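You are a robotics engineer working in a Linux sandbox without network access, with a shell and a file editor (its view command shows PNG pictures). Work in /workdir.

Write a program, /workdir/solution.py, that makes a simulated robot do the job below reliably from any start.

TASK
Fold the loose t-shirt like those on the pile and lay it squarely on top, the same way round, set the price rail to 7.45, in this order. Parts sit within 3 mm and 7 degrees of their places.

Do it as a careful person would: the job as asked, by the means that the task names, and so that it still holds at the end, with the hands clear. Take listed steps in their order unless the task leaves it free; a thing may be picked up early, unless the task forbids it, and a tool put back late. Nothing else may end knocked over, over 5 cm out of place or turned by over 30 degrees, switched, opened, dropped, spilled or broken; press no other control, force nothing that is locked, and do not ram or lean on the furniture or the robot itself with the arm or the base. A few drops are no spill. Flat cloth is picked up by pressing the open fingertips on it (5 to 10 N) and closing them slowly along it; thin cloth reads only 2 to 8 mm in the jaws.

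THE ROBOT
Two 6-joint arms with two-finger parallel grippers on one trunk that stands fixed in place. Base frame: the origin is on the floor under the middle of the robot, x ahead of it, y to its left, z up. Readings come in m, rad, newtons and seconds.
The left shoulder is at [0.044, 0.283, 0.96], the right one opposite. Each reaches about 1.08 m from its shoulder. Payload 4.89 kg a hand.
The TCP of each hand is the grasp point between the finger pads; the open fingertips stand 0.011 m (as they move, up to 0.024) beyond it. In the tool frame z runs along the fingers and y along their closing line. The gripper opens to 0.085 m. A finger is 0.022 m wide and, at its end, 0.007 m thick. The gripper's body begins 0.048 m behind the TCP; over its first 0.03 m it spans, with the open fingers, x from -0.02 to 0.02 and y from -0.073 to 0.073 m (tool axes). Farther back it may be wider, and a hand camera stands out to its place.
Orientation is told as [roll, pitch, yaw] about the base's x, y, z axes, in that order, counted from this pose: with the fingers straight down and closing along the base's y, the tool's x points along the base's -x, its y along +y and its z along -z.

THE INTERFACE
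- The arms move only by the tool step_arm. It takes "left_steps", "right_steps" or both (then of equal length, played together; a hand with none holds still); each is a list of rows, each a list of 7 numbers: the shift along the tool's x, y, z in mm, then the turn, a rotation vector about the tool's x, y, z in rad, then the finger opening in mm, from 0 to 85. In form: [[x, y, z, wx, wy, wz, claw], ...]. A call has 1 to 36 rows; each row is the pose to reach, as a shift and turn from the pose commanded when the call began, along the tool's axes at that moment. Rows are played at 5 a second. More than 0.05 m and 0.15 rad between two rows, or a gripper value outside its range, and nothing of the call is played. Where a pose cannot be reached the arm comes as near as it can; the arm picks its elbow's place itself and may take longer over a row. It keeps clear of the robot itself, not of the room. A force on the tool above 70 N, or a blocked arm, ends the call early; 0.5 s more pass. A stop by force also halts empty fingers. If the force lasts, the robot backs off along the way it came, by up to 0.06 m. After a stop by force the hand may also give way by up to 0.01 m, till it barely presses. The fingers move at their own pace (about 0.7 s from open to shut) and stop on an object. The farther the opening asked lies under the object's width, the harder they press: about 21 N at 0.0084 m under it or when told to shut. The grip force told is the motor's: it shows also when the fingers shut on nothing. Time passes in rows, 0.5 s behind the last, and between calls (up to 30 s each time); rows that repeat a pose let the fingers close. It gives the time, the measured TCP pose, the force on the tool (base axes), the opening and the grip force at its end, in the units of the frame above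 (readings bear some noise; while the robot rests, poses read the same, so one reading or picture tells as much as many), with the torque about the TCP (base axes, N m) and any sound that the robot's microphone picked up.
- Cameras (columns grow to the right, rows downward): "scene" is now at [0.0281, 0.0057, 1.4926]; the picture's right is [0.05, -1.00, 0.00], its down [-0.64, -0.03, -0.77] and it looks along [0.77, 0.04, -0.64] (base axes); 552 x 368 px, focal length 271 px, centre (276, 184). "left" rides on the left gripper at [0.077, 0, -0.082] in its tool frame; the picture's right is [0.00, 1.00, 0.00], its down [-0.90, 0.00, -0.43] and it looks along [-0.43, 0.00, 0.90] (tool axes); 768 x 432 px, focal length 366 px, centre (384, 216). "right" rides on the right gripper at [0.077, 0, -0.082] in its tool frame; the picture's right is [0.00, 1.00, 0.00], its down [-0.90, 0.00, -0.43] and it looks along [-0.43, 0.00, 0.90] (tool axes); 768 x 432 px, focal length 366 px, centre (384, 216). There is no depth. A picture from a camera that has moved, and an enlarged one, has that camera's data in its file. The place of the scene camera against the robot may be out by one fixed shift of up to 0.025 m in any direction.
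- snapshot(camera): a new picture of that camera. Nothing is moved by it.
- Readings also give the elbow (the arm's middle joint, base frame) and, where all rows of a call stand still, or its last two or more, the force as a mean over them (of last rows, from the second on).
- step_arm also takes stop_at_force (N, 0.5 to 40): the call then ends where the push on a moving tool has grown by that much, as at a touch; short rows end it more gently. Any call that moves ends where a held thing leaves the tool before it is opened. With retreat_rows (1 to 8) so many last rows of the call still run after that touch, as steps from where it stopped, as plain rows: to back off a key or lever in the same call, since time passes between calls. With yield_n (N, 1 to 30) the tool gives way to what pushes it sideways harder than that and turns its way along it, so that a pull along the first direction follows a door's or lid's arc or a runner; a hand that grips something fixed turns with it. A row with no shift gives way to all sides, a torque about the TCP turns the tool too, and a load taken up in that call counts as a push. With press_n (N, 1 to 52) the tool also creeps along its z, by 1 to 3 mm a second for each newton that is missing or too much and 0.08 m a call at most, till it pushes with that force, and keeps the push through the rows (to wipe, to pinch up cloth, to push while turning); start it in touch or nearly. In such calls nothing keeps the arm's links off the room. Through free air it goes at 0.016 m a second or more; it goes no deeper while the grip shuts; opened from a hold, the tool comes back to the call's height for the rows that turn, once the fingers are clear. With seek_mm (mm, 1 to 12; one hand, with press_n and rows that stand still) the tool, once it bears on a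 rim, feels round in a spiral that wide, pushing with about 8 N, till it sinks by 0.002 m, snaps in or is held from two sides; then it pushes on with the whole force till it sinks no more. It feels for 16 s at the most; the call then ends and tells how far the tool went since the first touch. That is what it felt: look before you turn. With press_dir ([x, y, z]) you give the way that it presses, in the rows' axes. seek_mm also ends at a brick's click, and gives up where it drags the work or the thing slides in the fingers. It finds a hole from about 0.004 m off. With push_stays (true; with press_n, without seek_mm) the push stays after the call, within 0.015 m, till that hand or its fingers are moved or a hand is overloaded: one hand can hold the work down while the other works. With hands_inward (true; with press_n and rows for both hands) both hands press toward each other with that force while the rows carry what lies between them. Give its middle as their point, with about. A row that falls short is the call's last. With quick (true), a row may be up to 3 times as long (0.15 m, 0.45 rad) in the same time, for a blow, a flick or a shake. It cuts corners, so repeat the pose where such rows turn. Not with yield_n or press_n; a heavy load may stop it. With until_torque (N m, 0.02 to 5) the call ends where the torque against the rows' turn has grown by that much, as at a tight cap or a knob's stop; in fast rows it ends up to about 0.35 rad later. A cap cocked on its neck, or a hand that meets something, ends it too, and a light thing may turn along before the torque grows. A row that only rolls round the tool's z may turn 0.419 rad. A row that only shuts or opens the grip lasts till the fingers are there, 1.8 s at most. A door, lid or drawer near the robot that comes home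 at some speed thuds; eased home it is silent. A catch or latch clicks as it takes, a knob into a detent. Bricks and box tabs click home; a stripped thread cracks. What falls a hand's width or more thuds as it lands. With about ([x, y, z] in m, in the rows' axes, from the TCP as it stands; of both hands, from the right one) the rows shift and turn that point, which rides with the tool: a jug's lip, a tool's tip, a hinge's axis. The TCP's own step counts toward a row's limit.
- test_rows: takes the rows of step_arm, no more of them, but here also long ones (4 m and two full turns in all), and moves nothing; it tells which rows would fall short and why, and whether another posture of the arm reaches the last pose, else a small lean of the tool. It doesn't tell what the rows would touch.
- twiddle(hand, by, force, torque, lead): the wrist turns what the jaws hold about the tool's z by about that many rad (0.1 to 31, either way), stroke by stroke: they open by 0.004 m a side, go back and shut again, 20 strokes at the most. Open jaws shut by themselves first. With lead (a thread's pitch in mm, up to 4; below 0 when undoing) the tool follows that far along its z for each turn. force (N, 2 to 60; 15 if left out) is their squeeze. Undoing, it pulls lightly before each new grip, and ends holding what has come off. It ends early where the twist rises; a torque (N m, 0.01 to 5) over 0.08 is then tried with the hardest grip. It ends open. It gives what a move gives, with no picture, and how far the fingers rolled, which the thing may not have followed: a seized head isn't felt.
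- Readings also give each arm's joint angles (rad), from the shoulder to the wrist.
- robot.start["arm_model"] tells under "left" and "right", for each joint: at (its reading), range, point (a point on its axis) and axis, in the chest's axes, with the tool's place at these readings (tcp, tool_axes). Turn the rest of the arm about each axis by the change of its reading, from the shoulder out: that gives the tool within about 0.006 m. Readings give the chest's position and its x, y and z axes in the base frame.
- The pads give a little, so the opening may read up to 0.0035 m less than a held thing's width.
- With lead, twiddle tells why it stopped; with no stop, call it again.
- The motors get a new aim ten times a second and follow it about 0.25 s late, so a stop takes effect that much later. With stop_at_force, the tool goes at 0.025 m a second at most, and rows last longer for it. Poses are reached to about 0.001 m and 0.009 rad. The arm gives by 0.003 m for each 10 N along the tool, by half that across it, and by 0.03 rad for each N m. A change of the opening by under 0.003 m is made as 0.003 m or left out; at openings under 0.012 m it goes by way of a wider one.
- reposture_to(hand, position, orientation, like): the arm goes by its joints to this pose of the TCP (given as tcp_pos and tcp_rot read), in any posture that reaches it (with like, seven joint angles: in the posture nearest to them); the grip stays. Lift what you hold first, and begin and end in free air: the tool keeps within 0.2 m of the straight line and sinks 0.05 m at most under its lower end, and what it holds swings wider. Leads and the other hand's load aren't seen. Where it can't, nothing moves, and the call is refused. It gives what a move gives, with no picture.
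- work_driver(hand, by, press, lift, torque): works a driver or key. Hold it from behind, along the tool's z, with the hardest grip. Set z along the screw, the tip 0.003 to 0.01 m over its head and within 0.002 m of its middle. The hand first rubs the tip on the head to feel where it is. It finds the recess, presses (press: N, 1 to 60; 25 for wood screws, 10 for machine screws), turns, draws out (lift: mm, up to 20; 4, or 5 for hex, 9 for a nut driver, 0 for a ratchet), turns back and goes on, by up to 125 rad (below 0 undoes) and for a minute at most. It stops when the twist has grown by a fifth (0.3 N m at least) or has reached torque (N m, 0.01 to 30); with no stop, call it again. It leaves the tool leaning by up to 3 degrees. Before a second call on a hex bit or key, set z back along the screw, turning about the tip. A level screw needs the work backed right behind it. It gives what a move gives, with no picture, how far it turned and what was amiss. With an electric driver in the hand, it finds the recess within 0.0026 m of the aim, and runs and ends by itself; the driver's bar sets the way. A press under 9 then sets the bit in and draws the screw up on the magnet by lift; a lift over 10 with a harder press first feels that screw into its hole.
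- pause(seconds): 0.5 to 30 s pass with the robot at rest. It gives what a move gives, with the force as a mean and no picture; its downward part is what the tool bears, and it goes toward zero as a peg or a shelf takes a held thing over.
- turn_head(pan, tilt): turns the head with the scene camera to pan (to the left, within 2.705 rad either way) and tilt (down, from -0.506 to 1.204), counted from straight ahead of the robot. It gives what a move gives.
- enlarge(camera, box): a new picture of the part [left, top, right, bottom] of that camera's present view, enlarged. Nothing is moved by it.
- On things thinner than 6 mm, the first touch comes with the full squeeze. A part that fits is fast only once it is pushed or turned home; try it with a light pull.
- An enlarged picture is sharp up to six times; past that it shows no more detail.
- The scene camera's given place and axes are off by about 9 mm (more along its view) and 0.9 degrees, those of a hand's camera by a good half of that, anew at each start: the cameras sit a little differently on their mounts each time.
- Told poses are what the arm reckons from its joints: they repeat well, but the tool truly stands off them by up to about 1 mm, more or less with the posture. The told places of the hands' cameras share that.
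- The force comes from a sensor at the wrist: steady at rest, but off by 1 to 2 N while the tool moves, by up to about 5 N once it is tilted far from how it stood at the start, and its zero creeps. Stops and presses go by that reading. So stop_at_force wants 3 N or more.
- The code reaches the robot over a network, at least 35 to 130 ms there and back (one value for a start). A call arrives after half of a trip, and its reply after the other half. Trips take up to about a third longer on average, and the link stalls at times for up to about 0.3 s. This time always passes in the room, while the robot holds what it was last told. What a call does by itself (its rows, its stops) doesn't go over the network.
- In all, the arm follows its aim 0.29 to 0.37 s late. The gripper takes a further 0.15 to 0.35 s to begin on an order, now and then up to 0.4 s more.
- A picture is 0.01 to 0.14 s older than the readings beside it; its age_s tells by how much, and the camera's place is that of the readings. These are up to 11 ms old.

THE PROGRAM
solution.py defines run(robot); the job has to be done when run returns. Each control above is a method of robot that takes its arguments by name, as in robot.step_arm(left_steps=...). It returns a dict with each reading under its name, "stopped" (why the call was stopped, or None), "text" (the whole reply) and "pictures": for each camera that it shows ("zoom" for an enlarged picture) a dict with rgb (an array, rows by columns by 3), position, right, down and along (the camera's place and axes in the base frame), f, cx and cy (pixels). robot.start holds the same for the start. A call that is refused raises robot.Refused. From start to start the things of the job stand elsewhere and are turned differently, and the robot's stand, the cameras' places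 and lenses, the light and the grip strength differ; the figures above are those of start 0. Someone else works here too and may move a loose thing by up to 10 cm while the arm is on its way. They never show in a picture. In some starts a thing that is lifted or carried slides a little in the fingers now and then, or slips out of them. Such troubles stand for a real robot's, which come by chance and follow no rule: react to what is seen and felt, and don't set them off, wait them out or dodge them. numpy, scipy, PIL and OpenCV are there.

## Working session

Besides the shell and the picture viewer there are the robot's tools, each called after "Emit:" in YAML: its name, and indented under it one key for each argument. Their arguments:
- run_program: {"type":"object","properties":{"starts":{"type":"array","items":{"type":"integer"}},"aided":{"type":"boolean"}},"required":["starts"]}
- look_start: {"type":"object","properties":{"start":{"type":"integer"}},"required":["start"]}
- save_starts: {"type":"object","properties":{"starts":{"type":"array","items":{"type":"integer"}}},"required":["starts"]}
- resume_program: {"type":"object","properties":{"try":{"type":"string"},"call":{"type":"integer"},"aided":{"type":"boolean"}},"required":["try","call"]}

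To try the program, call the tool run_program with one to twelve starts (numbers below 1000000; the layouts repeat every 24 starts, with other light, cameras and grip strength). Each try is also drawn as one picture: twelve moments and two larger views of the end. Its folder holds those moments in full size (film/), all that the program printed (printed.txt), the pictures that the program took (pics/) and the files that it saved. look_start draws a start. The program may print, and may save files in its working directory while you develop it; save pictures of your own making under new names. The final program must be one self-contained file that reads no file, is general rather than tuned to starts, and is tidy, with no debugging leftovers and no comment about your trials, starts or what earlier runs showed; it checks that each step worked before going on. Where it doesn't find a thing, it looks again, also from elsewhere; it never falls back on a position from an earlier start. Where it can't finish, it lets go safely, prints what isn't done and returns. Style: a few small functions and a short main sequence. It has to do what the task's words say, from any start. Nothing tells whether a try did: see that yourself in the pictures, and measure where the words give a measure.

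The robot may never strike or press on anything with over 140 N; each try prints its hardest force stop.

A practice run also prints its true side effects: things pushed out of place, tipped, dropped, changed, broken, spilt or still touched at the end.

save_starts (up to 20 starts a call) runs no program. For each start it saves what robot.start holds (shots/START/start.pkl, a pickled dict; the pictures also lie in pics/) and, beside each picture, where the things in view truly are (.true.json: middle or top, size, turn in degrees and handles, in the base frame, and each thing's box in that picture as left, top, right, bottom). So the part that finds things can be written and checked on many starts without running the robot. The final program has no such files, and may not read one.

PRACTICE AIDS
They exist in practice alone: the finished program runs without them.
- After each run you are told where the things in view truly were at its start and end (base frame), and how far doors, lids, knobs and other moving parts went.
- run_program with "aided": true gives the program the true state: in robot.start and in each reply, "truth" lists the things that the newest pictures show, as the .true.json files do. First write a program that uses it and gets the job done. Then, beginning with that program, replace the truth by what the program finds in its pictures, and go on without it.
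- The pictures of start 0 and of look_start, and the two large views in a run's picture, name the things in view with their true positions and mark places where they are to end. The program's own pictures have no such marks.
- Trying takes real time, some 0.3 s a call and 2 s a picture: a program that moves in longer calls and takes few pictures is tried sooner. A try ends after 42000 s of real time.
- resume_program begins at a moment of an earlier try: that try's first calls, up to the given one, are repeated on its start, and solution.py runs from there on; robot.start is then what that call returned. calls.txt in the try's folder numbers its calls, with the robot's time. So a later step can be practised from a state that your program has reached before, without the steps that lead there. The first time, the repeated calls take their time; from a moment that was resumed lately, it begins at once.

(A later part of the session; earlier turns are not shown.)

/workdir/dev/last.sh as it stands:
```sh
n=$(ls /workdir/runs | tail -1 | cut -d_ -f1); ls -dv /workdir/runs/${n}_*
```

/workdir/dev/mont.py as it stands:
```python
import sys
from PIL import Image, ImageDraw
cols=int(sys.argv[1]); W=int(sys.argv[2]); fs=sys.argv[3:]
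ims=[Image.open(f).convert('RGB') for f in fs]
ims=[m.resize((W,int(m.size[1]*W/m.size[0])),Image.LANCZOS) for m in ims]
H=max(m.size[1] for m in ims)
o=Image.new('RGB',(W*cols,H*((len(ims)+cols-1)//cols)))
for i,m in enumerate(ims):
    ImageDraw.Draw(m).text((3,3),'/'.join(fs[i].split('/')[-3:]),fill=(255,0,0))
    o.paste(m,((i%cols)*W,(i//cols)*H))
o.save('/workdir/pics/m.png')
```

Emit:
run_program:
  starts: [0,24,48,72,96,120]
  aided: true

```text
start 0: the program crashed; ended at 36 s after 17 calls; force stops 0; side effects: none; picture: runs/011_start0/film.png
truly, at the start (base frame, m): yellow t-shirt middle [0.864, 0.236, 0.742], its own corners (two of the hem, then the upper outer ends) [[0.639, 0.061, 0.742], [0.627, 0.394, 0.742], [0.97, 0.492, 0.743], [0.988, -0.012, 0.743]], the middle of its top edge [1.067, 0.243, 0.742], 100% lying open; price rail middle [0.727, -0.258, 0.753], turned -89.0 degrees; green pound tile middle [0.725, -0.429, 0.766], turned 48.0 degrees; red seven tile middle [0.65, -0.094, 0.766], turned -138.0 degrees; black point tile middle [0.646, -0.343, 0.766], turned -120.0 degrees; blue four tile middle [0.689, 0.025, 0.766], turned 173.0 degrees; purple five tile middle [0.644, -0.275, 0.766], turned 133.0 degrees
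truly, at the end (base frame, m): yellow t-shirt middle [0.843, 0.209, 0.744], its own corners (two of the hem, then the upper outer ends) [[0.615, 0.138, 0.759], [0.612, 0.338, 0.742], [0.959, 0.428, 0.742], [0.925, 0.251, 0.756]], the middle of its top edge [1.047, 0.176, 0.742], 78% lying open; price rail middle [0.727, -0.258, 0.753], turned -89.0 degrees; green pound tile middle [0.725, -0.429, 0.766], turned 48.0 degrees; red seven tile middle [0.65, -0.094, 0.766], turned -138.0 degrees; black point tile middle [0.646, -0.343, 0.766], turned -120.0 degrees; blue four tile middle [0.689, 0.025, 0.766], turned 173.0 degrees; purple five tile middle [0.644, -0.275, 0.766], turned 133.0 degrees
shut [0.0035, 0.0035]
slid [1.04421704 0.17809704 0.74      ] [1.047, 0.176, 0.742] [0.60455093 0.32900083 0.74      ] [0.612, 0.338, 0.742]
shut [0.0, 0.0]
Traceback (most recent call last):
  File "solution.py", line 206, in run
    package(b,['pinch','faces'][v%2],[0.03,0.0,0.015][v//2])
    ~~~~~~~^^^^^^^^^^^^^^^^^^^^^^^^^^^^^^^^^^^^^^^^^^^^^^^^^
  File "solution.py", line 185, in package
    side_fold(b,S,1,wipe=wipe); away(b); zs(b)
    ~~~~~~~~~^^^^^^^^^^^^^^^^^
  File "solution.py", line 141, in side_fold
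    b.play(P)
    ~~~~~~^^^
  File "solution.py", line 23, in play
    s.last=s.r.step_arm(**a,**kw)
           ~~~~~~~~~~~~^^^^^^^^^^
Refused: row 1 steps farther than a row can; nothing moved

start 24: the program crashed; ended at 38 s after 17 calls; force stops 0; side effects: none; picture: runs/011_start24/film.png
truly, at the start (base frame, m): yellow t-shirt middle [0.864, 0.236, 0.742], its own corners (two of the hem, then the upper outer ends) [[0.639, 0.061, 0.742], [0.627, 0.394, 0.742], [0.97, 0.492, 0.743], [0.988, -0.012, 0.743]], the middle of its top edge [1.067, 0.243, 0.742], 100% lying open; price rail middle [0.727, -0.258, 0.753], turned -89.0 degrees; green pound tile middle [0.725, -0.429, 0.766], turned 48.0 degrees; red seven tile middle [0.65, -0.094, 0.766], turned -138.0 degrees; black point tile middle [0.646, -0.343, 0.766], turned -120.0 degrees; blue four tile middle [0.689, 0.025, 0.766], turned 173.0 degrees; purple five tile middle [0.644, -0.275, 0.766], turned 133.0 degrees; folded yellow t-shirt middle [0.948, -0.196, 0.771], turned -59.0 degrees; folded yellow t-shirt middle [0.944, -0.198, 0.75], turned -61.0 degrees
truly, at the end (base frame, m): yellow t-shirt middle [0.841, 0.219, 0.745], its own corners (two of the hem, then the upper outer ends) [[0.618, 0.146, 0.752], [0.604, 0.336, 0.742], [0.946, 0.443, 0.743], [0.951, 0.235, 0.757]], the middle of its top edge [1.042, 0.198, 0.742], 77% lying open; price rail middle [0.727, -0.258, 0.753], turned -89.0 degrees; green pound tile middle [0.725, -0.429, 0.766], turned 48.0 degrees; red seven tile middle [0.65, -0.094, 0.766], turned -138.0 degrees; blue four tile middle [0.689, 0.025, 0.766], turned 173.0 degrees; purple five tile middle [0.644, -0.275, 0.766],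 turned 133.0 degrees
shut [0.0031, 0.0031]
slid [1.03721704 0.19839704 0.74      ] [1.042, 0.198, 0.742] [0.59755093 0.34930083 0.74      ] [0.604, 0.336, 0.742]
shut [0.0, 0.0]
Traceback (most recent call last):
  File "solution.py", line 206, in run
    package(b,['pinch','faces'][v%2],[0.03,0.0,0.015][v//2])
    ~~~~~~~^^^^^^^^^^^^^^^^^^^^^^^^^^^^^^^^^^^^^^^^^^^^^^^^^
  File "solution.py", line 185, in package
    side_fold(b,S,1,wipe=wipe); away(b); zs(b)
    ~~~~~~~~~^^^^^^^^^^^^^^^^^
  File "solution.py", line 141, in side_fold
    b.play(P)
    ~~~~~~^^^
  File "solution.py", line 23, in play
    s.last=s.r.step_arm(**a,**kw)
           ~~~~~~~~~~~~^^^^^^^^^^
Refused: row 1 steps farther than a row can; nothing moved

start 48: the program crashed; ended at 36 s after 17 calls; force stops 0; side effects: none; picture: runs/011_start48/film.png
truly, at the start (base frame, m): yellow t-shirt middle [0.864, 0.236, 0.742], its own corners (two of the hem, then the upper outer ends) [[0.639, 0.061, 0.742], [0.627, 0.394, 0.742], [0.97, 0.492, 0.743], [0.988, -0.012, 0.743]], the middle of its top edge [1.067, 0.243, 0.742], 100% lying open; price rail middle [0.727, -0.258, 0.753], turned -89.0 degrees; green pound tile middle [0.725, -0.429, 0.766], turned 48.0 degrees; red seven tile middle [0.65, -0.094, 0.766], turned -138.0 degrees; black point tile middle [0.646, -0.343, 0.766], turned -120.0 degrees; blue four tile middle [0.689, 0.025, 0.766], turned 173.0 degrees; purple five tile middle [0.644, -0.275, 0.766], turned 133.0 degrees; folded yellow t-shirt middle [0.948, -0.196, 0.771], turned -59.0 degrees; folded yellow t-shirt middle [0.944, -0.198, 0.75], turned -61.0 degrees
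truly, at the end (base frame, m): yellow t-shirt middle [0.842, 0.205, 0.745], its own corners (two of the hem, then the upper outer ends) [[0.615, 0.125, 0.76], [0.608, 0.329, 0.742], [0.953, 0.427, 0.743], [0.96, 0.213, 0.751]], the middle of its top edge [1.044, 0.176, 0.742], 78% lying open; price rail middle [0.727, -0.258, 0.753], turned -89.0 degrees; green pound tile middle [0.725, -0.429, 0.766], turned 48.0 degrees; red seven tile middle [0.65, -0.094, 0.766], turned -138.0 degrees; blue four tile middle [0.689, 0.025, 0.766], turned 173.0 degrees
shut [0.0036, 0.0032]
slid [1.04351704 0.17529704 0.74      ] [1.044, 0.176, 0.742] [0.60385093 0.32620083 0.74      ] [0.608, 0.329, 0.742]
shut [0.0, 0.0]
Traceback (most recent call last):
  File "solution.py", line 206, in run
    package(b,['pinch','faces'][v%2],[0.03,0.0,0.015][v//2])
    ~~~~~~~^^^^^^^^^^^^^^^^^^^^^^^^^^^^^^^^^^^^^^^^^^^^^^^^^
  File "solution.py", line 185, in package
    side_fold(b,S,1,wipe=wipe); away(b); zs(b)
    ~~~~~~~~~^^^^^^^^^^^^^^^^^
  File "solution.py", line 141, in side_fold
    b.play(P)
    ~~~~~~^^^
  File "solution.py", line 23, in play
    s.last=s.r.step_arm(**a,**kw)
           ~~~~~~~~~~~~^^^^^^^^^^
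Refused: row 1 steps farther than a row can; nothing moved

start 72: the program crashed; ended at 36 s after 17 calls; force stops 0; side effects: none; picture: runs/011_start72/film.png
truly, at the start (base frame, m): yellow t-shirt middle [0.864, 0.236, 0.742], its own corners (two of the hem, then the upper outer ends) [[0.639, 0.061, 0.742], [0.627, 0.394, 0.742], [0.97, 0.492, 0.743], [0.988, -0.012, 0.743]], the middle of its top edge [1.067, 0.243, 0.742], 100% lying open; price rail middle [0.727, -0.258, 0.753], turned -89.0 degrees; green pound tile middle [0.725, -0.429, 0.766], turned 48.0 degrees; red seven tile middle [0.65, -0.094, 0.766], turned -138.0 degrees; black point tile middle [0.646, -0.343, 0.766], turned -120.0 degrees; blue four tile middle [0.689, 0.025, 0.766], turned 173.0 degrees; purple five tile middle [0.644, -0.275, 0.766], turned 133.0 degrees; folded yellow t-shirt middle [0.948, -0.196, 0.771], turned -59.0 degrees; folded yellow t-shirt middle [0.944, -0.198, 0.75], turned -61.0 degrees
truly, at the end (base frame, m): yellow t-shirt middle [0.841, 0.205, 0.745], its own corners (two of the hem, then the upper outer ends) [[0.612, 0.117, 0.755], [0.605, 0.329, 0.742], [0.949, 0.43, 0.743], [0.959, 0.215, 0.753]], the middle of its top edge [1.044, 0.181, 0.742], 80% lying open; price rail middle [0.727, -0.258, 0.753], turned -89.0 degrees; green pound tile middle [0.725, -0.429, 0.766], turned 48.0 degrees; red seven tile middle [0.65, -0.094, 0.766], turned -138.0 degrees; blue four tile middle [0.689, 0.025, 0.766], turned 173.0 degrees
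shut [0.0036, 0.0032]
slid [1.04351704 0.17949704 0.74      ] [1.044, 0.181, 0.742] [0.60385093 0.33040083 0.74      ] [0.605, 0.329, 0.742]
shut [0.0, 0.0]
Traceback (most recent call last):
  File "solution.py", line 206, in run
    package(b,['pinch','faces'][v%2],[0.03,0.0,0.015][v//2])
    ~~~~~~~^^^^^^^^^^^^^^^^^^^^^^^^^^^^^^^^^^^^^^^^^^^^^^^^^
  File "solution.py", line 185, in package
    side_fold(b,S,1,wipe=wipe); away(b); zs(b)
    ~~~~~~~~~^^^^^^^^^^^^^^^^^
  File "solution.py", line 141, in side_fold
    b.play(P)
    ~~~~~~^^^
  File "solution.py", line 23, in play
    s.last=s.r.step_arm(**a,**kw)
           ~~~~~~~~~~~~^^^^^^^^^^
Refused: row 1 steps farther than a row can; nothing moved

start 96: the program crashed; ended at 38 s after 17 calls; force stops 0; side effects: none; picture: runs/011_start96/film.png
truly, at the start (base frame, m): yellow t-shirt middle [0.864, 0.236, 0.742], its own corners (two of the hem, then the upper outer ends) [[0.639, 0.061, 0.742], [0.627, 0.394, 0.742], [0.97, 0.492, 0.743], [0.988, -0.012, 0.743]], the middle of its top edge [1.067, 0.243, 0.742], 100% lying open; price rail middle [0.727, -0.258, 0.753], turned -89.0 degrees; green pound tile middle [0.725, -0.429, 0.766], turned 48.0 degrees; red seven tile middle [0.65, -0.094, 0.766], turned -138.0 degrees; black point tile middle [0.646, -0.343, 0.766], turned -120.0 degrees; blue four tile middle [0.689, 0.025, 0.766], turned 173.0 degrees; purple five tile middle [0.644, -0.275, 0.766], turned 133.0 degrees; folded yellow t-shirt middle [0.948, -0.196, 0.771], turned -59.0 degrees; folded yellow t-shirt middle [0.944, -0.198, 0.75], turned -61.0 degrees
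truly, at the end (base frame, m): yellow t-shirt middle [0.842, 0.21, 0.744], its own corners (two of the hem, then the upper outer ends) [[0.616, 0.135, 0.758], [0.611, 0.338, 0.742], [0.958, 0.43, 0.742], [0.929, 0.252, 0.759]], the middle of its top edge [1.046, 0.178, 0.742], 79% lying open; price rail middle [0.727, -0.258, 0.753], turned -89.0 degrees; green pound tile middle [0.725, -0.429, 0.766], turned 48.0 degrees; red seven tile middle [0.65, -0.094, 0.766], turned -138.0 degrees; blue four tile middle [0.689, 0.025, 0.766], turned 173.0 degrees
shut [0.0032, 0.0027]
slid [1.04421704 0.18019704 0.74      ] [1.046, 0.178, 0.742] [0.60455093 0.33110083 0.74      ] [0.611, 0.338, 0.742]
shut [0.0, 0.0]
Traceback (most recent call last):
  File "solution.py", line 206, in run
    package(b,['pinch','faces'][v%2],[0.03,0.0,0.015][v//2])
    ~~~~~~~^^^^^^^^^^^^^^^^^^^^^^^^^^^^^^^^^^^^^^^^^^^^^^^^^
  File "solution.py", line 185, in package
    side_fold(b,S,1,wipe=wipe); away(b); zs(b)
    ~~~~~~~~~^^^^^^^^^^^^^^^^^
  File "solution.py", line 141, in side_fold
    b.play(P)
    ~~~~~~^^^
  File "solution.py", line 23, in play
    s.last=s.r.step_arm(**a,**kw)
           ~~~~~~~~~~~~^^^^^^^^^^
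Refused: row 1 steps farther than a row can; nothing moved

start 120: the program crashed; ended at 68 s after 31 calls; force stops 0; side effects: shop tee is still touched; picture: runs/011_start120/film.png
truly, at the start (base frame, m): yellow t-shirt middle [0.864, 0.236, 0.742], its own corners (two of the hem, then the upper outer ends) [[0.639, 0.061, 0.742], [0.627, 0.394, 0.742], [0.97, 0.492, 0.743], [0.988, -0.012, 0.743]], the middle of its top edge [1.067, 0.243, 0.742], 100% lying open; price rail middle [0.727, -0.258, 0.753], turned -89.0 degrees; green pound tile middle [0.725, -0.429, 0.766], turned 48.0 degrees; red seven tile middle [0.65, -0.094, 0.766], turned -138.0 degrees; black point tile middle [0.646, -0.343, 0.766], turned -120.0 degrees; blue four tile middle [0.689, 0.025, 0.766], turned 173.0 degrees; purple five tile middle [0.644, -0.275, 0.766], turned 133.0 degrees
truly, at the end (base frame, m): yellow t-shirt middle [0.713, 0.186, 0.751], its own corners (two of the hem, then the upper outer ends) [[0.486, 0.135, 0.811], [0.513, 0.265, 0.718], [0.844, 0.401, 0.743], [0.807, 0.189, 0.76]], the middle of its top edge [0.913, 0.142, 0.742], 72% lying open; price rail middle [0.727, -0.258, 0.753], turned -89.0 degrees; red seven tile middle [0.65, -0.094, 0.766], turned -138.0 degrees; blue four tile middle [0.689, 0.025, 0.766], turned 173.0 degrees
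shut [0.0035, 0.0032]
slid [1.04421704 0.17599704 0.74      ] [1.047, 0.172, 0.742] [0.60455093 0.32690083 0.74      ] [0.615, 0.338, 0.742]
shut [0.0, 0.0]
faces 0.002 0.0055
Traceback (most recent call last):
  File "solution.py", line 206, in run
    package(b,['pinch','faces'][v%2],[0.03,0.0,0.015][v//2])
    ~~~~~~~^^^^^^^^^^^^^^^^^^^^^^^^^^^^^^^^^^^^^^^^^^^^^^^^^
  File "solution.py", line 201, in package
    hem_up(b,S,F,g,uh,pt,wipe=0.02,hend=0.018)
    ~~~~~~^^^^^^^^^^^^^^^^^^^^^^^^^^^^^^^^^^^^
  File "solution.py", line 172, in hem_up
    b.play({h:[k[h] for k in K] for h,s in HS})
    ~~~~~~^^^^^^^^^^^^^^^^^^^^^^^^^^^^^^^^^^^^^
  File "solution.py", line 23, in play
    s.last=s.r.step_arm(**a,**kw)
           ~~~~~~~~~~~~^^^^^^^^^^
Refused: row 1 steps farther than a row can; nothing moved
```

```bash
cd /workdir; python3 dev/mont.py 4 480 $(for d in $(sh dev/last.sh); do ls $d/pics/*zoom.png | head -3;  ls $d/pics/*zoom.png | tail -1; done)
```

```text
(no output)
```

View /workdir/pics/m.png

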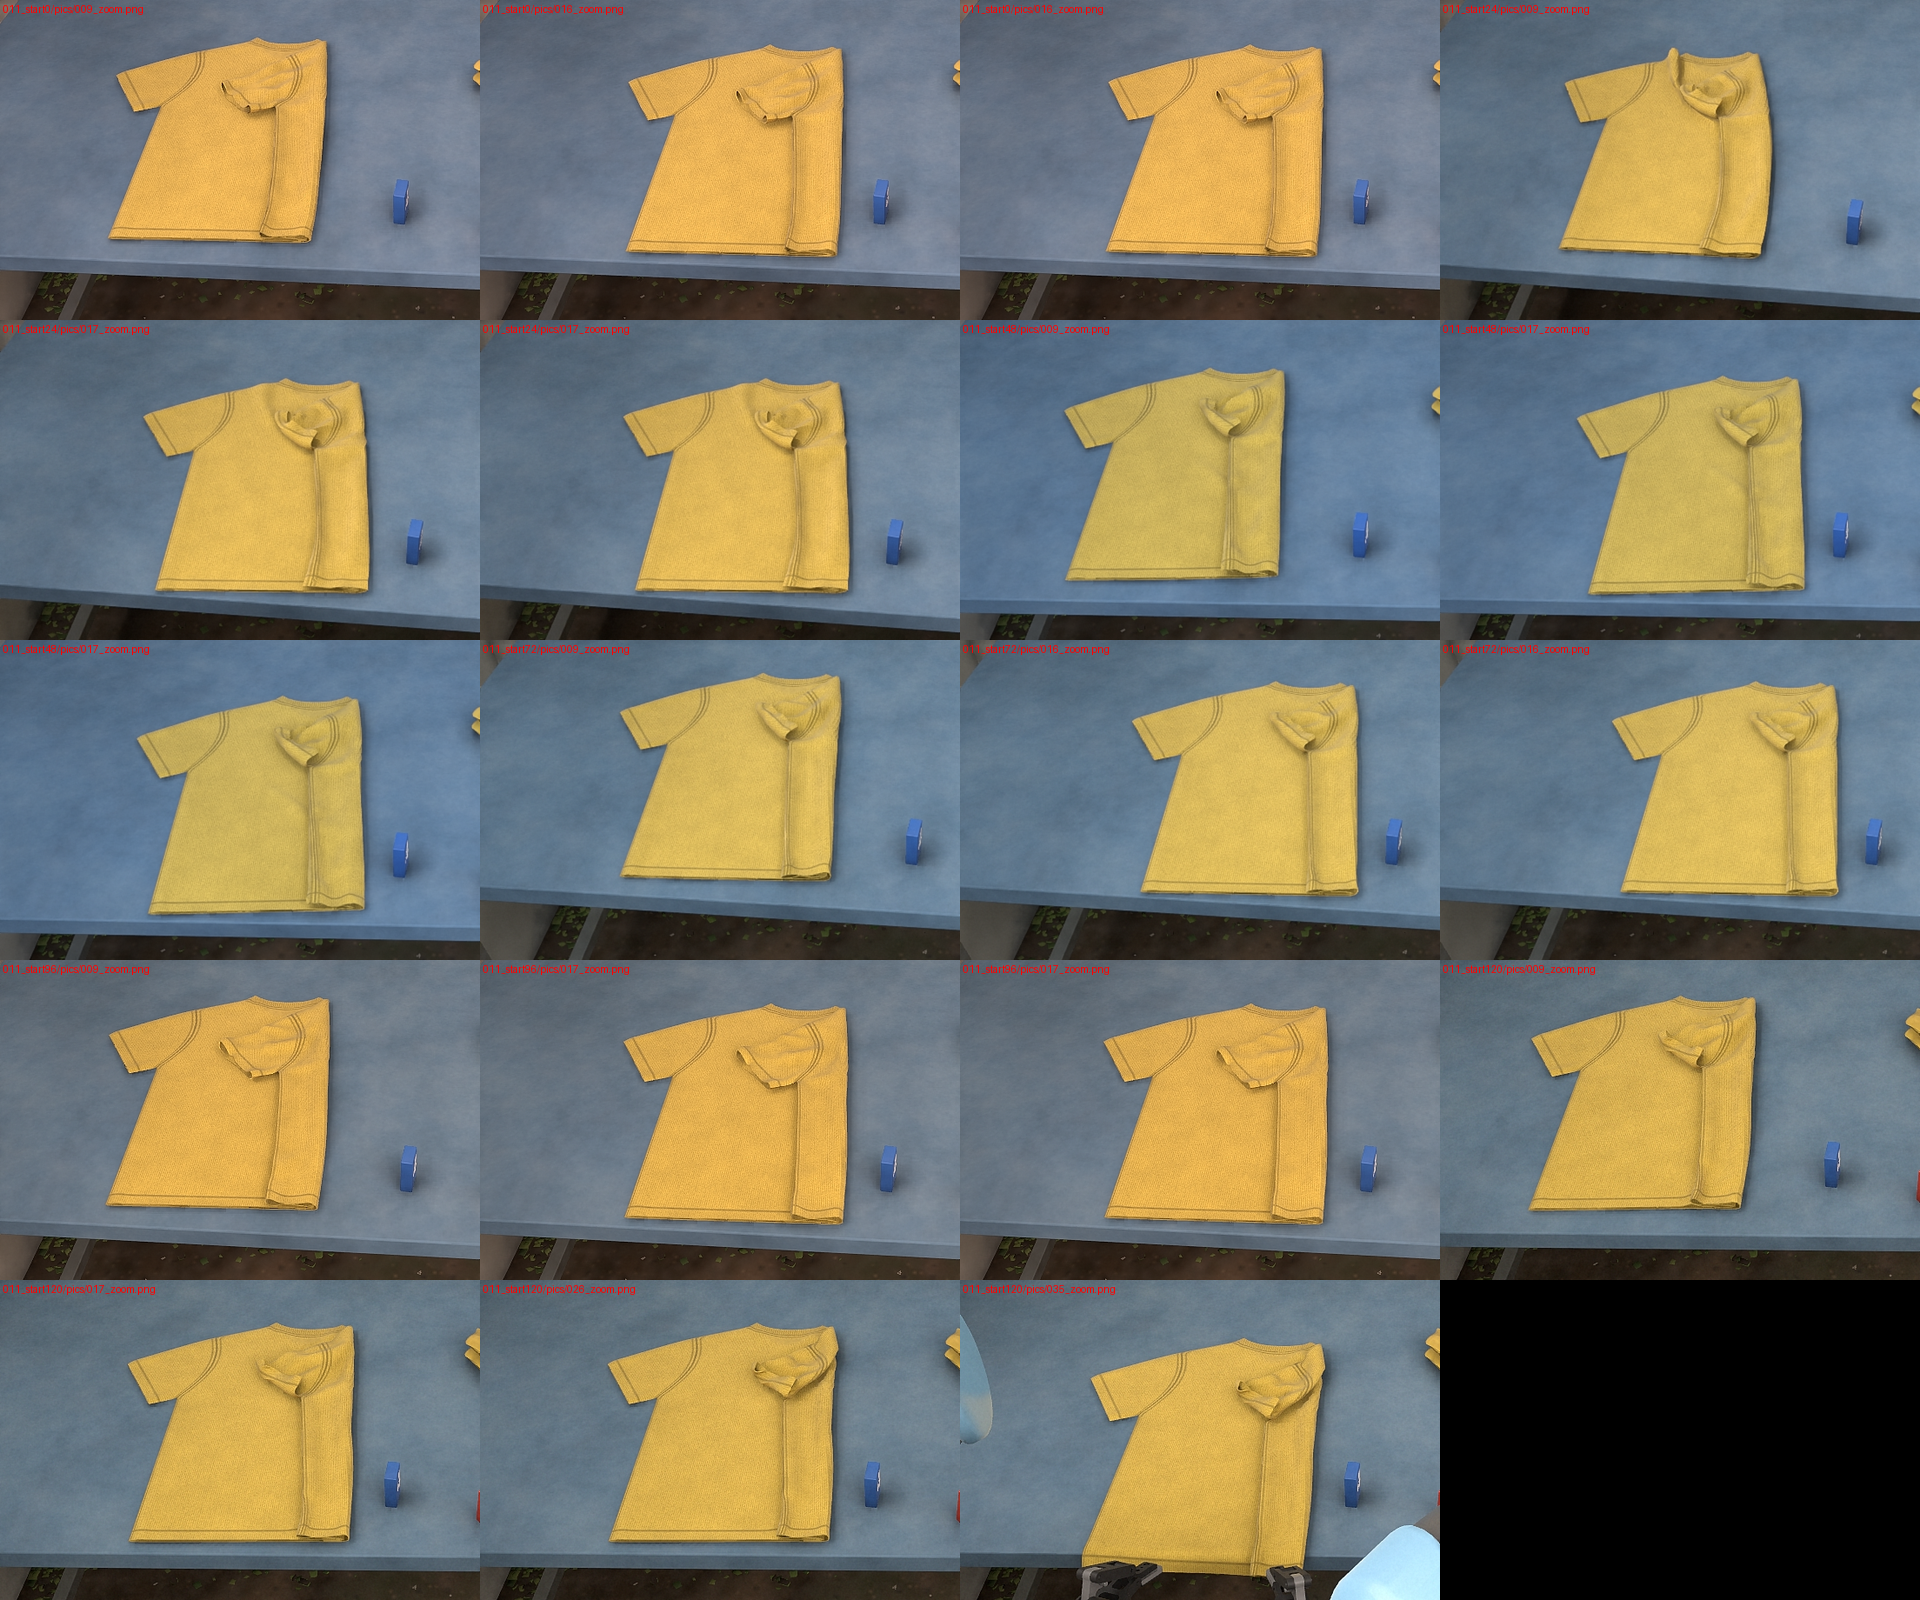

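```bash
cd /workdir; ls; ls dev runs | head -150; cat dev/base.py
```

```text
dev
pics
runs
shots
solution.py
start0
dev:
base.py
e1.py
e2.py
e3.py
e4.py
e5.py
e6.py
f1.py
kin.py
last.sh
mont.py
off.py

runs:
002_start1
004_start0
005_start0
007_start0
007_start24
007_start48
009_start0
009_start120
009_start144
009_start168
009_start192
009_start216
009_start24
009_start240
009_start264
009_start48
009_start72
009_start96
010_start0
010_start24
010_start48
010_start72
011_start0
011_start120
011_start24
011_start48
011_start72
011_start96
import numpy as np, cv2, pickle, time
from scipy.spatial.transform import Rotation as Rot, Slerp
R0=np.diag([-1.,1.,-1.])
def rot(roll=0,pitch=0,yaw=0):
    return Rot.from_euler('xyz',[roll,pitch,yaw]).as_matrix()@R0
class Bot:
    def __init__(s,robot):
        s.r=robot; s.last=robot.start; s.cmd={}; s.grip={}
        for h in ('left','right'):
            s.sync(h); s.grip[h]=min(85,s.last[h+'_width']*1000)
            if s.grip[h]<12: s.grip[h]=0
    def pose(s,h):
        return np.array(s.last[h+'_tcp_pos']),rot(*s.last[h+'_tcp_rot'])
    def sync(s,h): s.cmd[h]=s.pose(h)
    def play(s,paths,**kw):
        """paths: hand -> list of (p,R,grip)"""
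        n=len(next(iter(paths.values())))
        for i in range(0,n,36):
            a={}
            for h,P in paths.items():
                p0,r0=s.cmd[h]
                a[h+'_steps']=[[*map(float,r0.T@(p-p0)*1000),*map(float,Rot.from_matrix(r0.T@r).as_rotvec()),float(g)] for p,r,g in P[i:i+36]]
            s.last=s.r.step_arm(**a,**kw)
            for h,P in paths.items():
                p,r,g=P[i:i+36][-1]; s.cmd[h]=(p,r); s.grip[h]=g
                if s.last['stopped'] or 'press_n' in kw or np.linalg.norm(s.pose(h)[0]-p)>0.008: s.sync(h)
            if s.last['stopped']:
                print('STOP',s.last['stopped']); break
        return s.last
    def go(s,step=0.04,turn=0.13,hold=0,kw={},**goals):
        """goals: hand=(p,R[,grip]) or list of them"""
        goals={h:(g if isinstance(g,list) else [g]) for h,g in goals.items()}
        cur={h:(*s.cmd[h],s.grip[h]) for h in goals}; paths={h:[] for h in goals}
        for k in range(len(next(iter(goals.values())))):
            n=1; nxt={}
            for h in goals:
                g=goals[h][k]; p=cur[h][0] if g[0] is None else np.array(g[0],float); r=cur[h][1] if g[1] is None else g[1]
                nxt[h]=(p,r,g[2] if len(g)>2 else cur[h][2])
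                n=max(n,int(np.ceil(np.linalg.norm(p-cur[h][0])/step-1e-6)),int(np.ceil(Rot.from_matrix(cur[h][1].T@r).magnitude()/turn-1e-6)))
            for h in goals:
                v=Rot.from_matrix(cur[h][1].T@nxt[h][1]).as_rotvec()
                for i in range(1,n+1):
                    t=i/n
                    paths[h].append((cur[h][0]*(1-t)+nxt[h][0]*t,cur[h][1]@Rot.from_rotvec(v*t).as_matrix(),cur[h][2]*(1-t)+nxt[h][2]*t))
            cur=nxt
        for h in paths: paths[h]+= [paths[h][-1]]*hold
        return s.play(paths,**kw)
    def show(s,tag=''):
        L=s.last
        print(tag,'t=%.1f'%L['t'],*['%s %s %s F%s w%.4f |'%(h[0],L[h+'_tcp_pos'],L[h+'_tcp_rot'],L[h+'_contact_force'],L[h+'_width']) for h in ('left','right')])
def proj(pic,P):
    d=np.asarray(P,float)-pic['position']; z=d@pic['along']
    return np.stack([pic['cx']+pic['f']*(d@pic['right'])/z,pic['cy']+pic['f']*(d@pic['down'])/z],-1)
def zoom(b,c=(0.85,0.24,0.76),w=150):
    u,v=proj(b.r.start['pictures']['scene'],c)
    return b.r.enlarge(camera='scene',box=[int(u-w/2),int(v-w/3),int(u+w/2),int(v+w/3)])['pictures']['zoom']
def shirt(b):
    t=[t for t in b.r.pause(seconds=0.5)['truth'] if t['name']=='yellow t-shirt']
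    print(t)
    return t[0] if t else None
def pinch(b,h,xy,R,op=40,z=0.74,force=7,n=8):
    p=np.array([*xy,z+0.06])
    b.go(**{h:(p,R,op)})
    b.go(**{h:(p-[0,0,0.03],R)})
    b.go(step=0.005,kw=dict(stop_at_force=4),**{h:(p-[0,0,0.06],R)}); b.show('touch')
    p,R=b.cmd[h]
    b.play({h:[(p,R,op)]*3+[(p,R,op*(1-(i+1)/n)) for i in range(n)]+[(p,R,0)]*3},press_n=force,press_dir=list(map(float,R.T@[0,0,-1]))); b.show('shut')
TABLE=0.74
BASE={'left':np.array([0.06,0.42]),'right':np.array([0.06,-0.42])}
def lean(heading,tilt,spin=0):
    return Rot.from_euler('z',heading).as_matrix()@Rot.from_euler('y',-tilt).as_matrix()@Rot.from_euler('z',spin).as_matrix()@R0
def tcp_for(c,R):
    """TCP for lowest fingertip point at c"""
    return np.asarray(c,float)-R@[0.010*np.clip(-R[2,0]*3,-1,1),0,0.0235]
class Frame:
    def __init__(s,o,a): s.o=np.array(o[:2],float); s.a=a; s.u=np.array([np.cos(a),np.sin(a)]); s.v=np.array([-np.sin(a),np.cos(a)])
    def __call__(s,u,v,h=0): return np.array([*(s.o+u*s.u+v*s.v),TABLE+h])
def pinch2(b,G,op,shift=None,n=3,deeper=0.0005,h0=0.0):
    """G: hand->(contact point,R)"""
    b.go(**{h:[(tcp_for(c+[0,0,0.09],R),R,op),(tcp_for(c+[0,0,0.012+h0],R),R)] for h,(c,R) in G.items()})
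    for h,(c,R) in G.items():
        b.go(step=0.002,kw=dict(stop_at_force=3),**{h:(tcp_for(c+[0,0,-0.004],R),R)}); b.show('touch')
    P={}
    for h in G:
        p,R=b.cmd[h]; s=np.zeros(3) if shift is None else shift[h]
        F=b.last[h+'_contact_force'][2]
        p=p-[0,0,deeper+0.0003*5]
        P[h]=[(p,R,op)]+[(p+s*(i+1)/n+[0,0,0.0015*(i+1)/n*op/30],R,op*(1-(i+1)/n)) for i in range(n)]
        P[h]+=[P[h][-1]]*3
    b.play(P); b.show('shut')

KEYS=[(0.5097, 0.234, 1.082), (0.54, 0.1505, 1.0466), (0.6111, 0.1902, 1.037), (0.5167, 0.2174, 1.0589), (0.5033, 0.247, 1.0602), (0.5897, 0.2213, 1.0802), (0.6558, 0.301, 0.9928), (0.5472, 0.2517, 1.0005), (0.5219, 0.2051, 1.0727), (0.5064, 0.2394, 1.0299), (0.5217, 0.2055, 1.0462), (0.5773, 0.1907, 1.0776)]
def variant(robot): return KEYS.index(tuple(robot.start['left_tcp_pos']))
def pinch3(b,G,n=3,force=7):
    """G: hand->(contact point,R,opening,shift)"""
    b.go(**{h:[(tcp_for(c+[0,0,0.08],R),R,op),(tcp_for(c+[0,0,0.006],R),R)] for h,(c,R,op,s) in G.items()})
    P={}
    for h,(c,R,op,s) in G.items():
        p,R=b.cmd[h]
        P[h]=[(p,R,op)]*3+[(p+s*(i+1)/n,R,op*(1-(i+1)/n)) for i in range(n)]
        P[h]+=[P[h][-1]]*2
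    b.play(P,press_n=force); print('shut',[b.last[h+'_width'] for h in G])
def stretch(h,p,R):
    z=R[:,2]; W=p-0.242*z-[*BASE[h],0.96]; dd=np.hypot(W[0],W[1])
    ph=np.arctan2(W[1],W[0])+np.sign(BASE[h][1])*np.arcsin(0.134/dd)
    j=np.array([-z[2],z[0]*np.cos(ph)+z[1]*np.sin(ph)])
    return np.linalg.norm(np.array([np.sqrt(dd*dd-0.134**2),W[2]])-0.1*j/np.linalg.norm(j))/0.817
def least_tilt(h,c,heading,spin=0,lo=0,hi=38):
    for t in np.radians(np.arange(lo,hi+0.1,1.0)):
        R=lean(heading,t,spin)
        if stretch(h,tcp_for(c,R),R)<0.975: break
    return t
def tru(b,name='yellow t-shirt'):
    r=b.r.snapshot(camera='scene')
    return [t for t in r['truth'] if t['name']==name][0]
def tframe(t):
    oc=np.array(t['own_corners']); o=(oc[0]+oc[1])/2; dd=np.array(t['neck'])-o
    return Frame(o,np.arctan2(dd[1],dd[0]))
def release(b,hands,op=30):
    b.play({h:[(*b.cmd[h],op)]*2+[(b.cmd[h][0]+[0,0,0.02*k],b.cmd[h][1],op) for k in (1,2,4)] for h in hands})
def clear(b):
    b.go(left=([0.62,0.62,1.0],rot(),44),step=0.049)
def zs(b,c=(0.8,0.26,0.74)):
    return zoom(b,c,w=b.r.start['pictures']['scene']['f']*0.62)
```

```bash
cd /workdir; cat dev/f1.py dev/e6.py; cat dev/off.py dev/last.sh dev/mont.py
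```

```text
d=np.radians
def v3(a): return np.array([a[0],a[1],0.])
def side_fold(b,S,s,fold=0.092,fr=0.3,wipe=0.03,wh=0.010):
    cuff=np.array([-0.52,0.854]); nrm=v3(cuff[0]*S.u+s*cuff[1]*S.v)
    gl=np.array([0.340,0.259])*(1-fr)+np.array([0.249,0.204])*fr-cuff*0.010; gr=np.array([0.011,0.1665-0.010])
    cl=S(gl[0],s*gl[1]); cr=S(gr[0],s*gr[1]); hd=S.a+s*d(31)
    t0=least_tilt('left',cl,hd); tr=least_tilt('right',cr,S.a,lo=20,hi=45)
    pinch3(b,{'left':(cl,lean(hd,t0),46,-nrm*0.023),'right':(cr,lean(S.a,tr),46,-s*0.023*v3(S.v))})
    gl=gl-cuff*0.023; gr=gr-[0,0.023]; N=16; P={'left':[],'right':[]}
    t1=least_tilt('left',S(gl[0],s*(2*fold-gl[1]-0.04)),S.a-s*d(31))
    for i in range(1,N+1):
        th=np.pi*i/N
        for h,g in (('left',gl),('right',gr)):
            dd=g[1]-fold
            R=lean(S.a+s*d(31)*np.cos(th),t0+(t1-t0)*i/N) if h=='left' else lean(S.a,tr)
            P[h].append((tcp_for(S(g[0],s*(fold+dd*np.cos(th)+0.006*i/N),0.85*dd*np.sin(th)+0.002+(wh+(0.003 if s>0 and h=='left' else 0))*i/N),R),R,0))
    b.play(P)
    wipe_out(b,{'left':v3(cuff[0]*S.u-s*cuff[1]*S.v),'right':-s*v3(S.v)},wipe)
def wipe_out(b,D,wipe,op=30):
    P={}
    for h,e in D.items():
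        p,R=b.cmd[h]; q=p+e*(op/2000 if wipe else 0)
        P[h]=[(p,R,op),(q,R,op)]+[(q+e*wipe*k/3,R,op) for k in (1,2,3)]+[(q+e*wipe+[0,0,k],R,op) for k in (0.02,0.05,0.09)]
    b.play(P)
def slide(b,G,move,force=4,n=8,h0=0.012):
    """G: hand->(contact,R,opening); move(t,c,R)->(c,R)"""
    b.go(**{h:[(tcp_for(c+[0,0,0.08],R),R,op),(tcp_for(c+[0,0,h0],R),R)] for h,(c,R,op) in G.items()})
    P={}
    for h,(c,R,op) in G.items():
        P[h]=[(*b.cmd[h],op)]*3
        for i in range(1,n+1):
            c1,R1=move(i/n,c,R); P[h].append((tcp_for(c1+[0,0,h0],R1),R1,op))
    b.play(P,press_n=force)
    b.go(**{h:(b.cmd[h][0]+[0,0,0.08],None) for h in G})
def vee(s,a,pitch,roll=22):
    return Rot.from_euler('z',a).as_matrix()@Rot.from_euler('y',-pitch).as_matrix()@lean(-s*d(90),d(roll),0 if s>0 else -np.pi+1e-3)
HS=(('left',1),('right',-1))
def hem_up(b,S,F,g,uh,pitch0,wipe=0.02,w=0.065,hend=0.022):
    uf=(uh+0.02)/2; L=uf-g
    def both(u,hh,pt,fr=F,ww=w+0.002):
        return {h:(fr(u,s*ww,hh)-0.0235*vee(s,fr.a,pt)[:,2],vee(s,fr.a,pt),0) for h,s in HS}
    a0=d(30); k0=both(g+0.002,0.03,pitch0,S); k1=both(uf-L*np.cos(a0),L*np.sin(a0),pitch0*0.8)
    b.go(step=0.015,**{h:[k0[h],k1[h]] for h,s in HS})
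    N=20; K=[]
    for i in range(1,N+1):
        th=a0+(np.pi-a0)*i/N
        K.append(both(uf-L*np.cos(th)-0.02*i/N,L*np.sin(th)*(1-0.12*min(1,i/8))+hend*i/N,pitch0*0.8*max(0,1-i/9)))
    b.play({h:[k[h] for k in K] for h,s in HS})
    wipe_out(b,{h:v3(F.u) for h,s in HS},wipe)
def away(b):
    b.go(step=0.049,left=([0.62,0.62,1.0],lean(d(-20),0),44),right=([0.62,-0.4,1.0],lean(d(-20),0),44))
def package(b,mode,wipe,edge=0.597):
    S=tframe(tru(b))
    side_fold(b,S,-1,wipe=wipe); away(b); zs(b)
    t=tru(b); dn=np.array(t['neck'][:2])-S(0.434,0)[:2]; S=Frame(S.o+dn*0.7,S.a)
    mv=np.array([-0.022,-0.06,0])
    slide(b,{'left':(S(0.31,-0.075),lean(S.a,least_tilt('left',S(0.31,-0.075),S.a,lo=10)),20),'right':(S(0.025,-0.075),lean(S.a,d(20)),20)},lambda t,c,R:(c+mv*t,R))
    away(b); zs(b); t=tru(b); print('slid',S(0.434,0)+mv,t['neck'],S(0,0.1665)+mv,t['own_corners'][1])
    n=np.array(t['neck'][:2]); c=np.array(t['own_corners'][1][:2]); a=np.arctan2(*(n-c)[::-1])+np.arctan2(0.1665,0.434)
    S=Frame(n-0.434*np.array([np.cos(a),np.sin(a)]),a)
    side_fold(b,S,1,wipe=wipe); away(b); zs(b)
    t=tru(b); dn=np.array(t['neck'][:2])-S(0.434,0)[:2]; S=Frame(S.o+dn*0.7,S.a)
    uh=0.42; F=Frame((edge-0.03-(uh+0.02)/2,S.o[1]),0)
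    if mode=='pinch':
        b.go(right=([0.55,0.0,0.95],lean(d(-45),0)),left=([0.62,0.45,0.95],lean(d(-45),0)))
        pinch3(b,{h:(S(0.012,s*0.065),vee(s,S.a,0),58,0.029*v3(S.u)) for h,s in HS},force=10)
        hem_up(b,S,F,0.041,uh,0)
    else:
        mv=np.array([edge-0.035-S.o[0],0,0])
        b.go(right=([0.55,0.0,0.95],lean(d(-45),0)),left=([0.62,0.45,0.95],lean(d(-45),0)))
        slide(b,{h:(S(0.055,s*0.065),vee(s,S.a,0),0) for h,s in HS},lambda t,c,R:(c+mv*t,R))
        S=Frame(S.o+mv[:2],S.a); pt=d(65); g=0.028
        b.go(**{h:[(S(-0.06,s*0.065,0.09),vee(s,S.a,pt/2),44),(S(-0.02,s*0.065,0.012)-0.0235*vee(s,S.a,pt)[:,2],vee(s,S.a,pt))] for h,s in HS})
        zs(b)
        b.go(step=0.012,**{h:(S(g,s*0.065,-0.002)-0.0235*vee(s,S.a,pt)[:,2],None) for h,s in HS})
        b.go(hold=2,**{h:(None,None,0) for h,s in HS}); print('faces',b.last['left_width'],b.last['right_width'])
        hem_up(b,S,F,g,uh,pt,wipe=0.02,hend=0.018)
    away(b); zs(b,(0.68,0.2,0.74)); t=tru(b); print(t['corners'],t['top_z'])
    return F
def run(robot):
    b=Bot(robot); v=variant(robot)
    package(b,['pinch','faces'][v%2],[0.03,0.0,0.015][v//2])
import json,pickle,numpy as np,cv2
def truth(i):
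    th={}
    for c in ('left','right','scene'):
        for t in json.load(open(f'/workdir/shots/{i}/pics/000_{c}.true.json'))['things']:
            th.setdefault(t['name'],{}).update(t)
    return th
def start(i): return pickle.load(open(f'/workdir/shots/{i}/start.pkl','rb'))
def load(f):
    d=json.load(open(f[:-4]+'.json')); d={k:(np.array(v) if isinstance(v,list) else v) for k,v in d.items()}
    d['rgb']=cv2.imread(f)[:,:,::-1].copy(); return d
def proj(pic,P):
    d=np.asarray(P,float)-pic['position']; z=d@pic['along']
    return np.stack([pic['cx']+pic['f']*(d@pic['right'])/z,pic['cy']+pic['f']*(d@pic['down'])/z],-1)
def ortho(pic,z,x0,x1,y0,y1,res=0.002):
    X,Y=np.meshgrid(np.arange(x1,x0,-res),np.arange(y1,y0,-res),indexing='ij')
    uv=proj(pic,np.stack([X,Y,np.full_like(X,z)],-1)).astype(np.float32)-0.5
    return cv2.remap(pic['rgb'],uv[...,0],uv[...,1],cv2.INTER_LINEAR)
def grid(im,x0,x1,y0,y1,res,step=0.1):
    im=im.copy()
    for x in np.arange(np.ceil(x0/step)*step,x1,step):
        r=int(round((x1-x)/res)); im[r:r+1,::3]=255; cv2.putText(im,'%.2f'%x,(0,r),0,0.35,(255,0,0))
    for y in np.arange(np.ceil(y0/step)*step,y1,step):
        c=int(round((y1-y)/res)); im[::3,c:c+1]=255; cv2.putText(im,'%.2f'%y,(c,10),0,0.35,(255,0,0))
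    return im
n=$(ls /workdir/runs | tail -1 | cut -d_ -f1); ls -dv /workdir/runs/${n}_*
import sys
from PIL import Image, ImageDraw
cols=int(sys.argv[1]); W=int(sys.argv[2]); fs=sys.argv[3:]
ims=[Image.open(f).convert('RGB') for f in fs]
ims=[m.resize((W,int(m.size[1]*W/m.size[0])),Image.LANCZOS) for m in ims]
H=max(m.size[1] for m in ims)
o=Image.new('RGB',(W*cols,H*((len(ims)+cols-1)//cols)))
for i,m in enumerate(ims):
    ImageDraw.Draw(m).text((3,3),'/'.join(fs[i].split('/')[-3:]),fill=(255,0,0))
    o.paste(m,((i%cols)*W,(i//cols)*H))
o.save('/workdir/pics/m.png')
```

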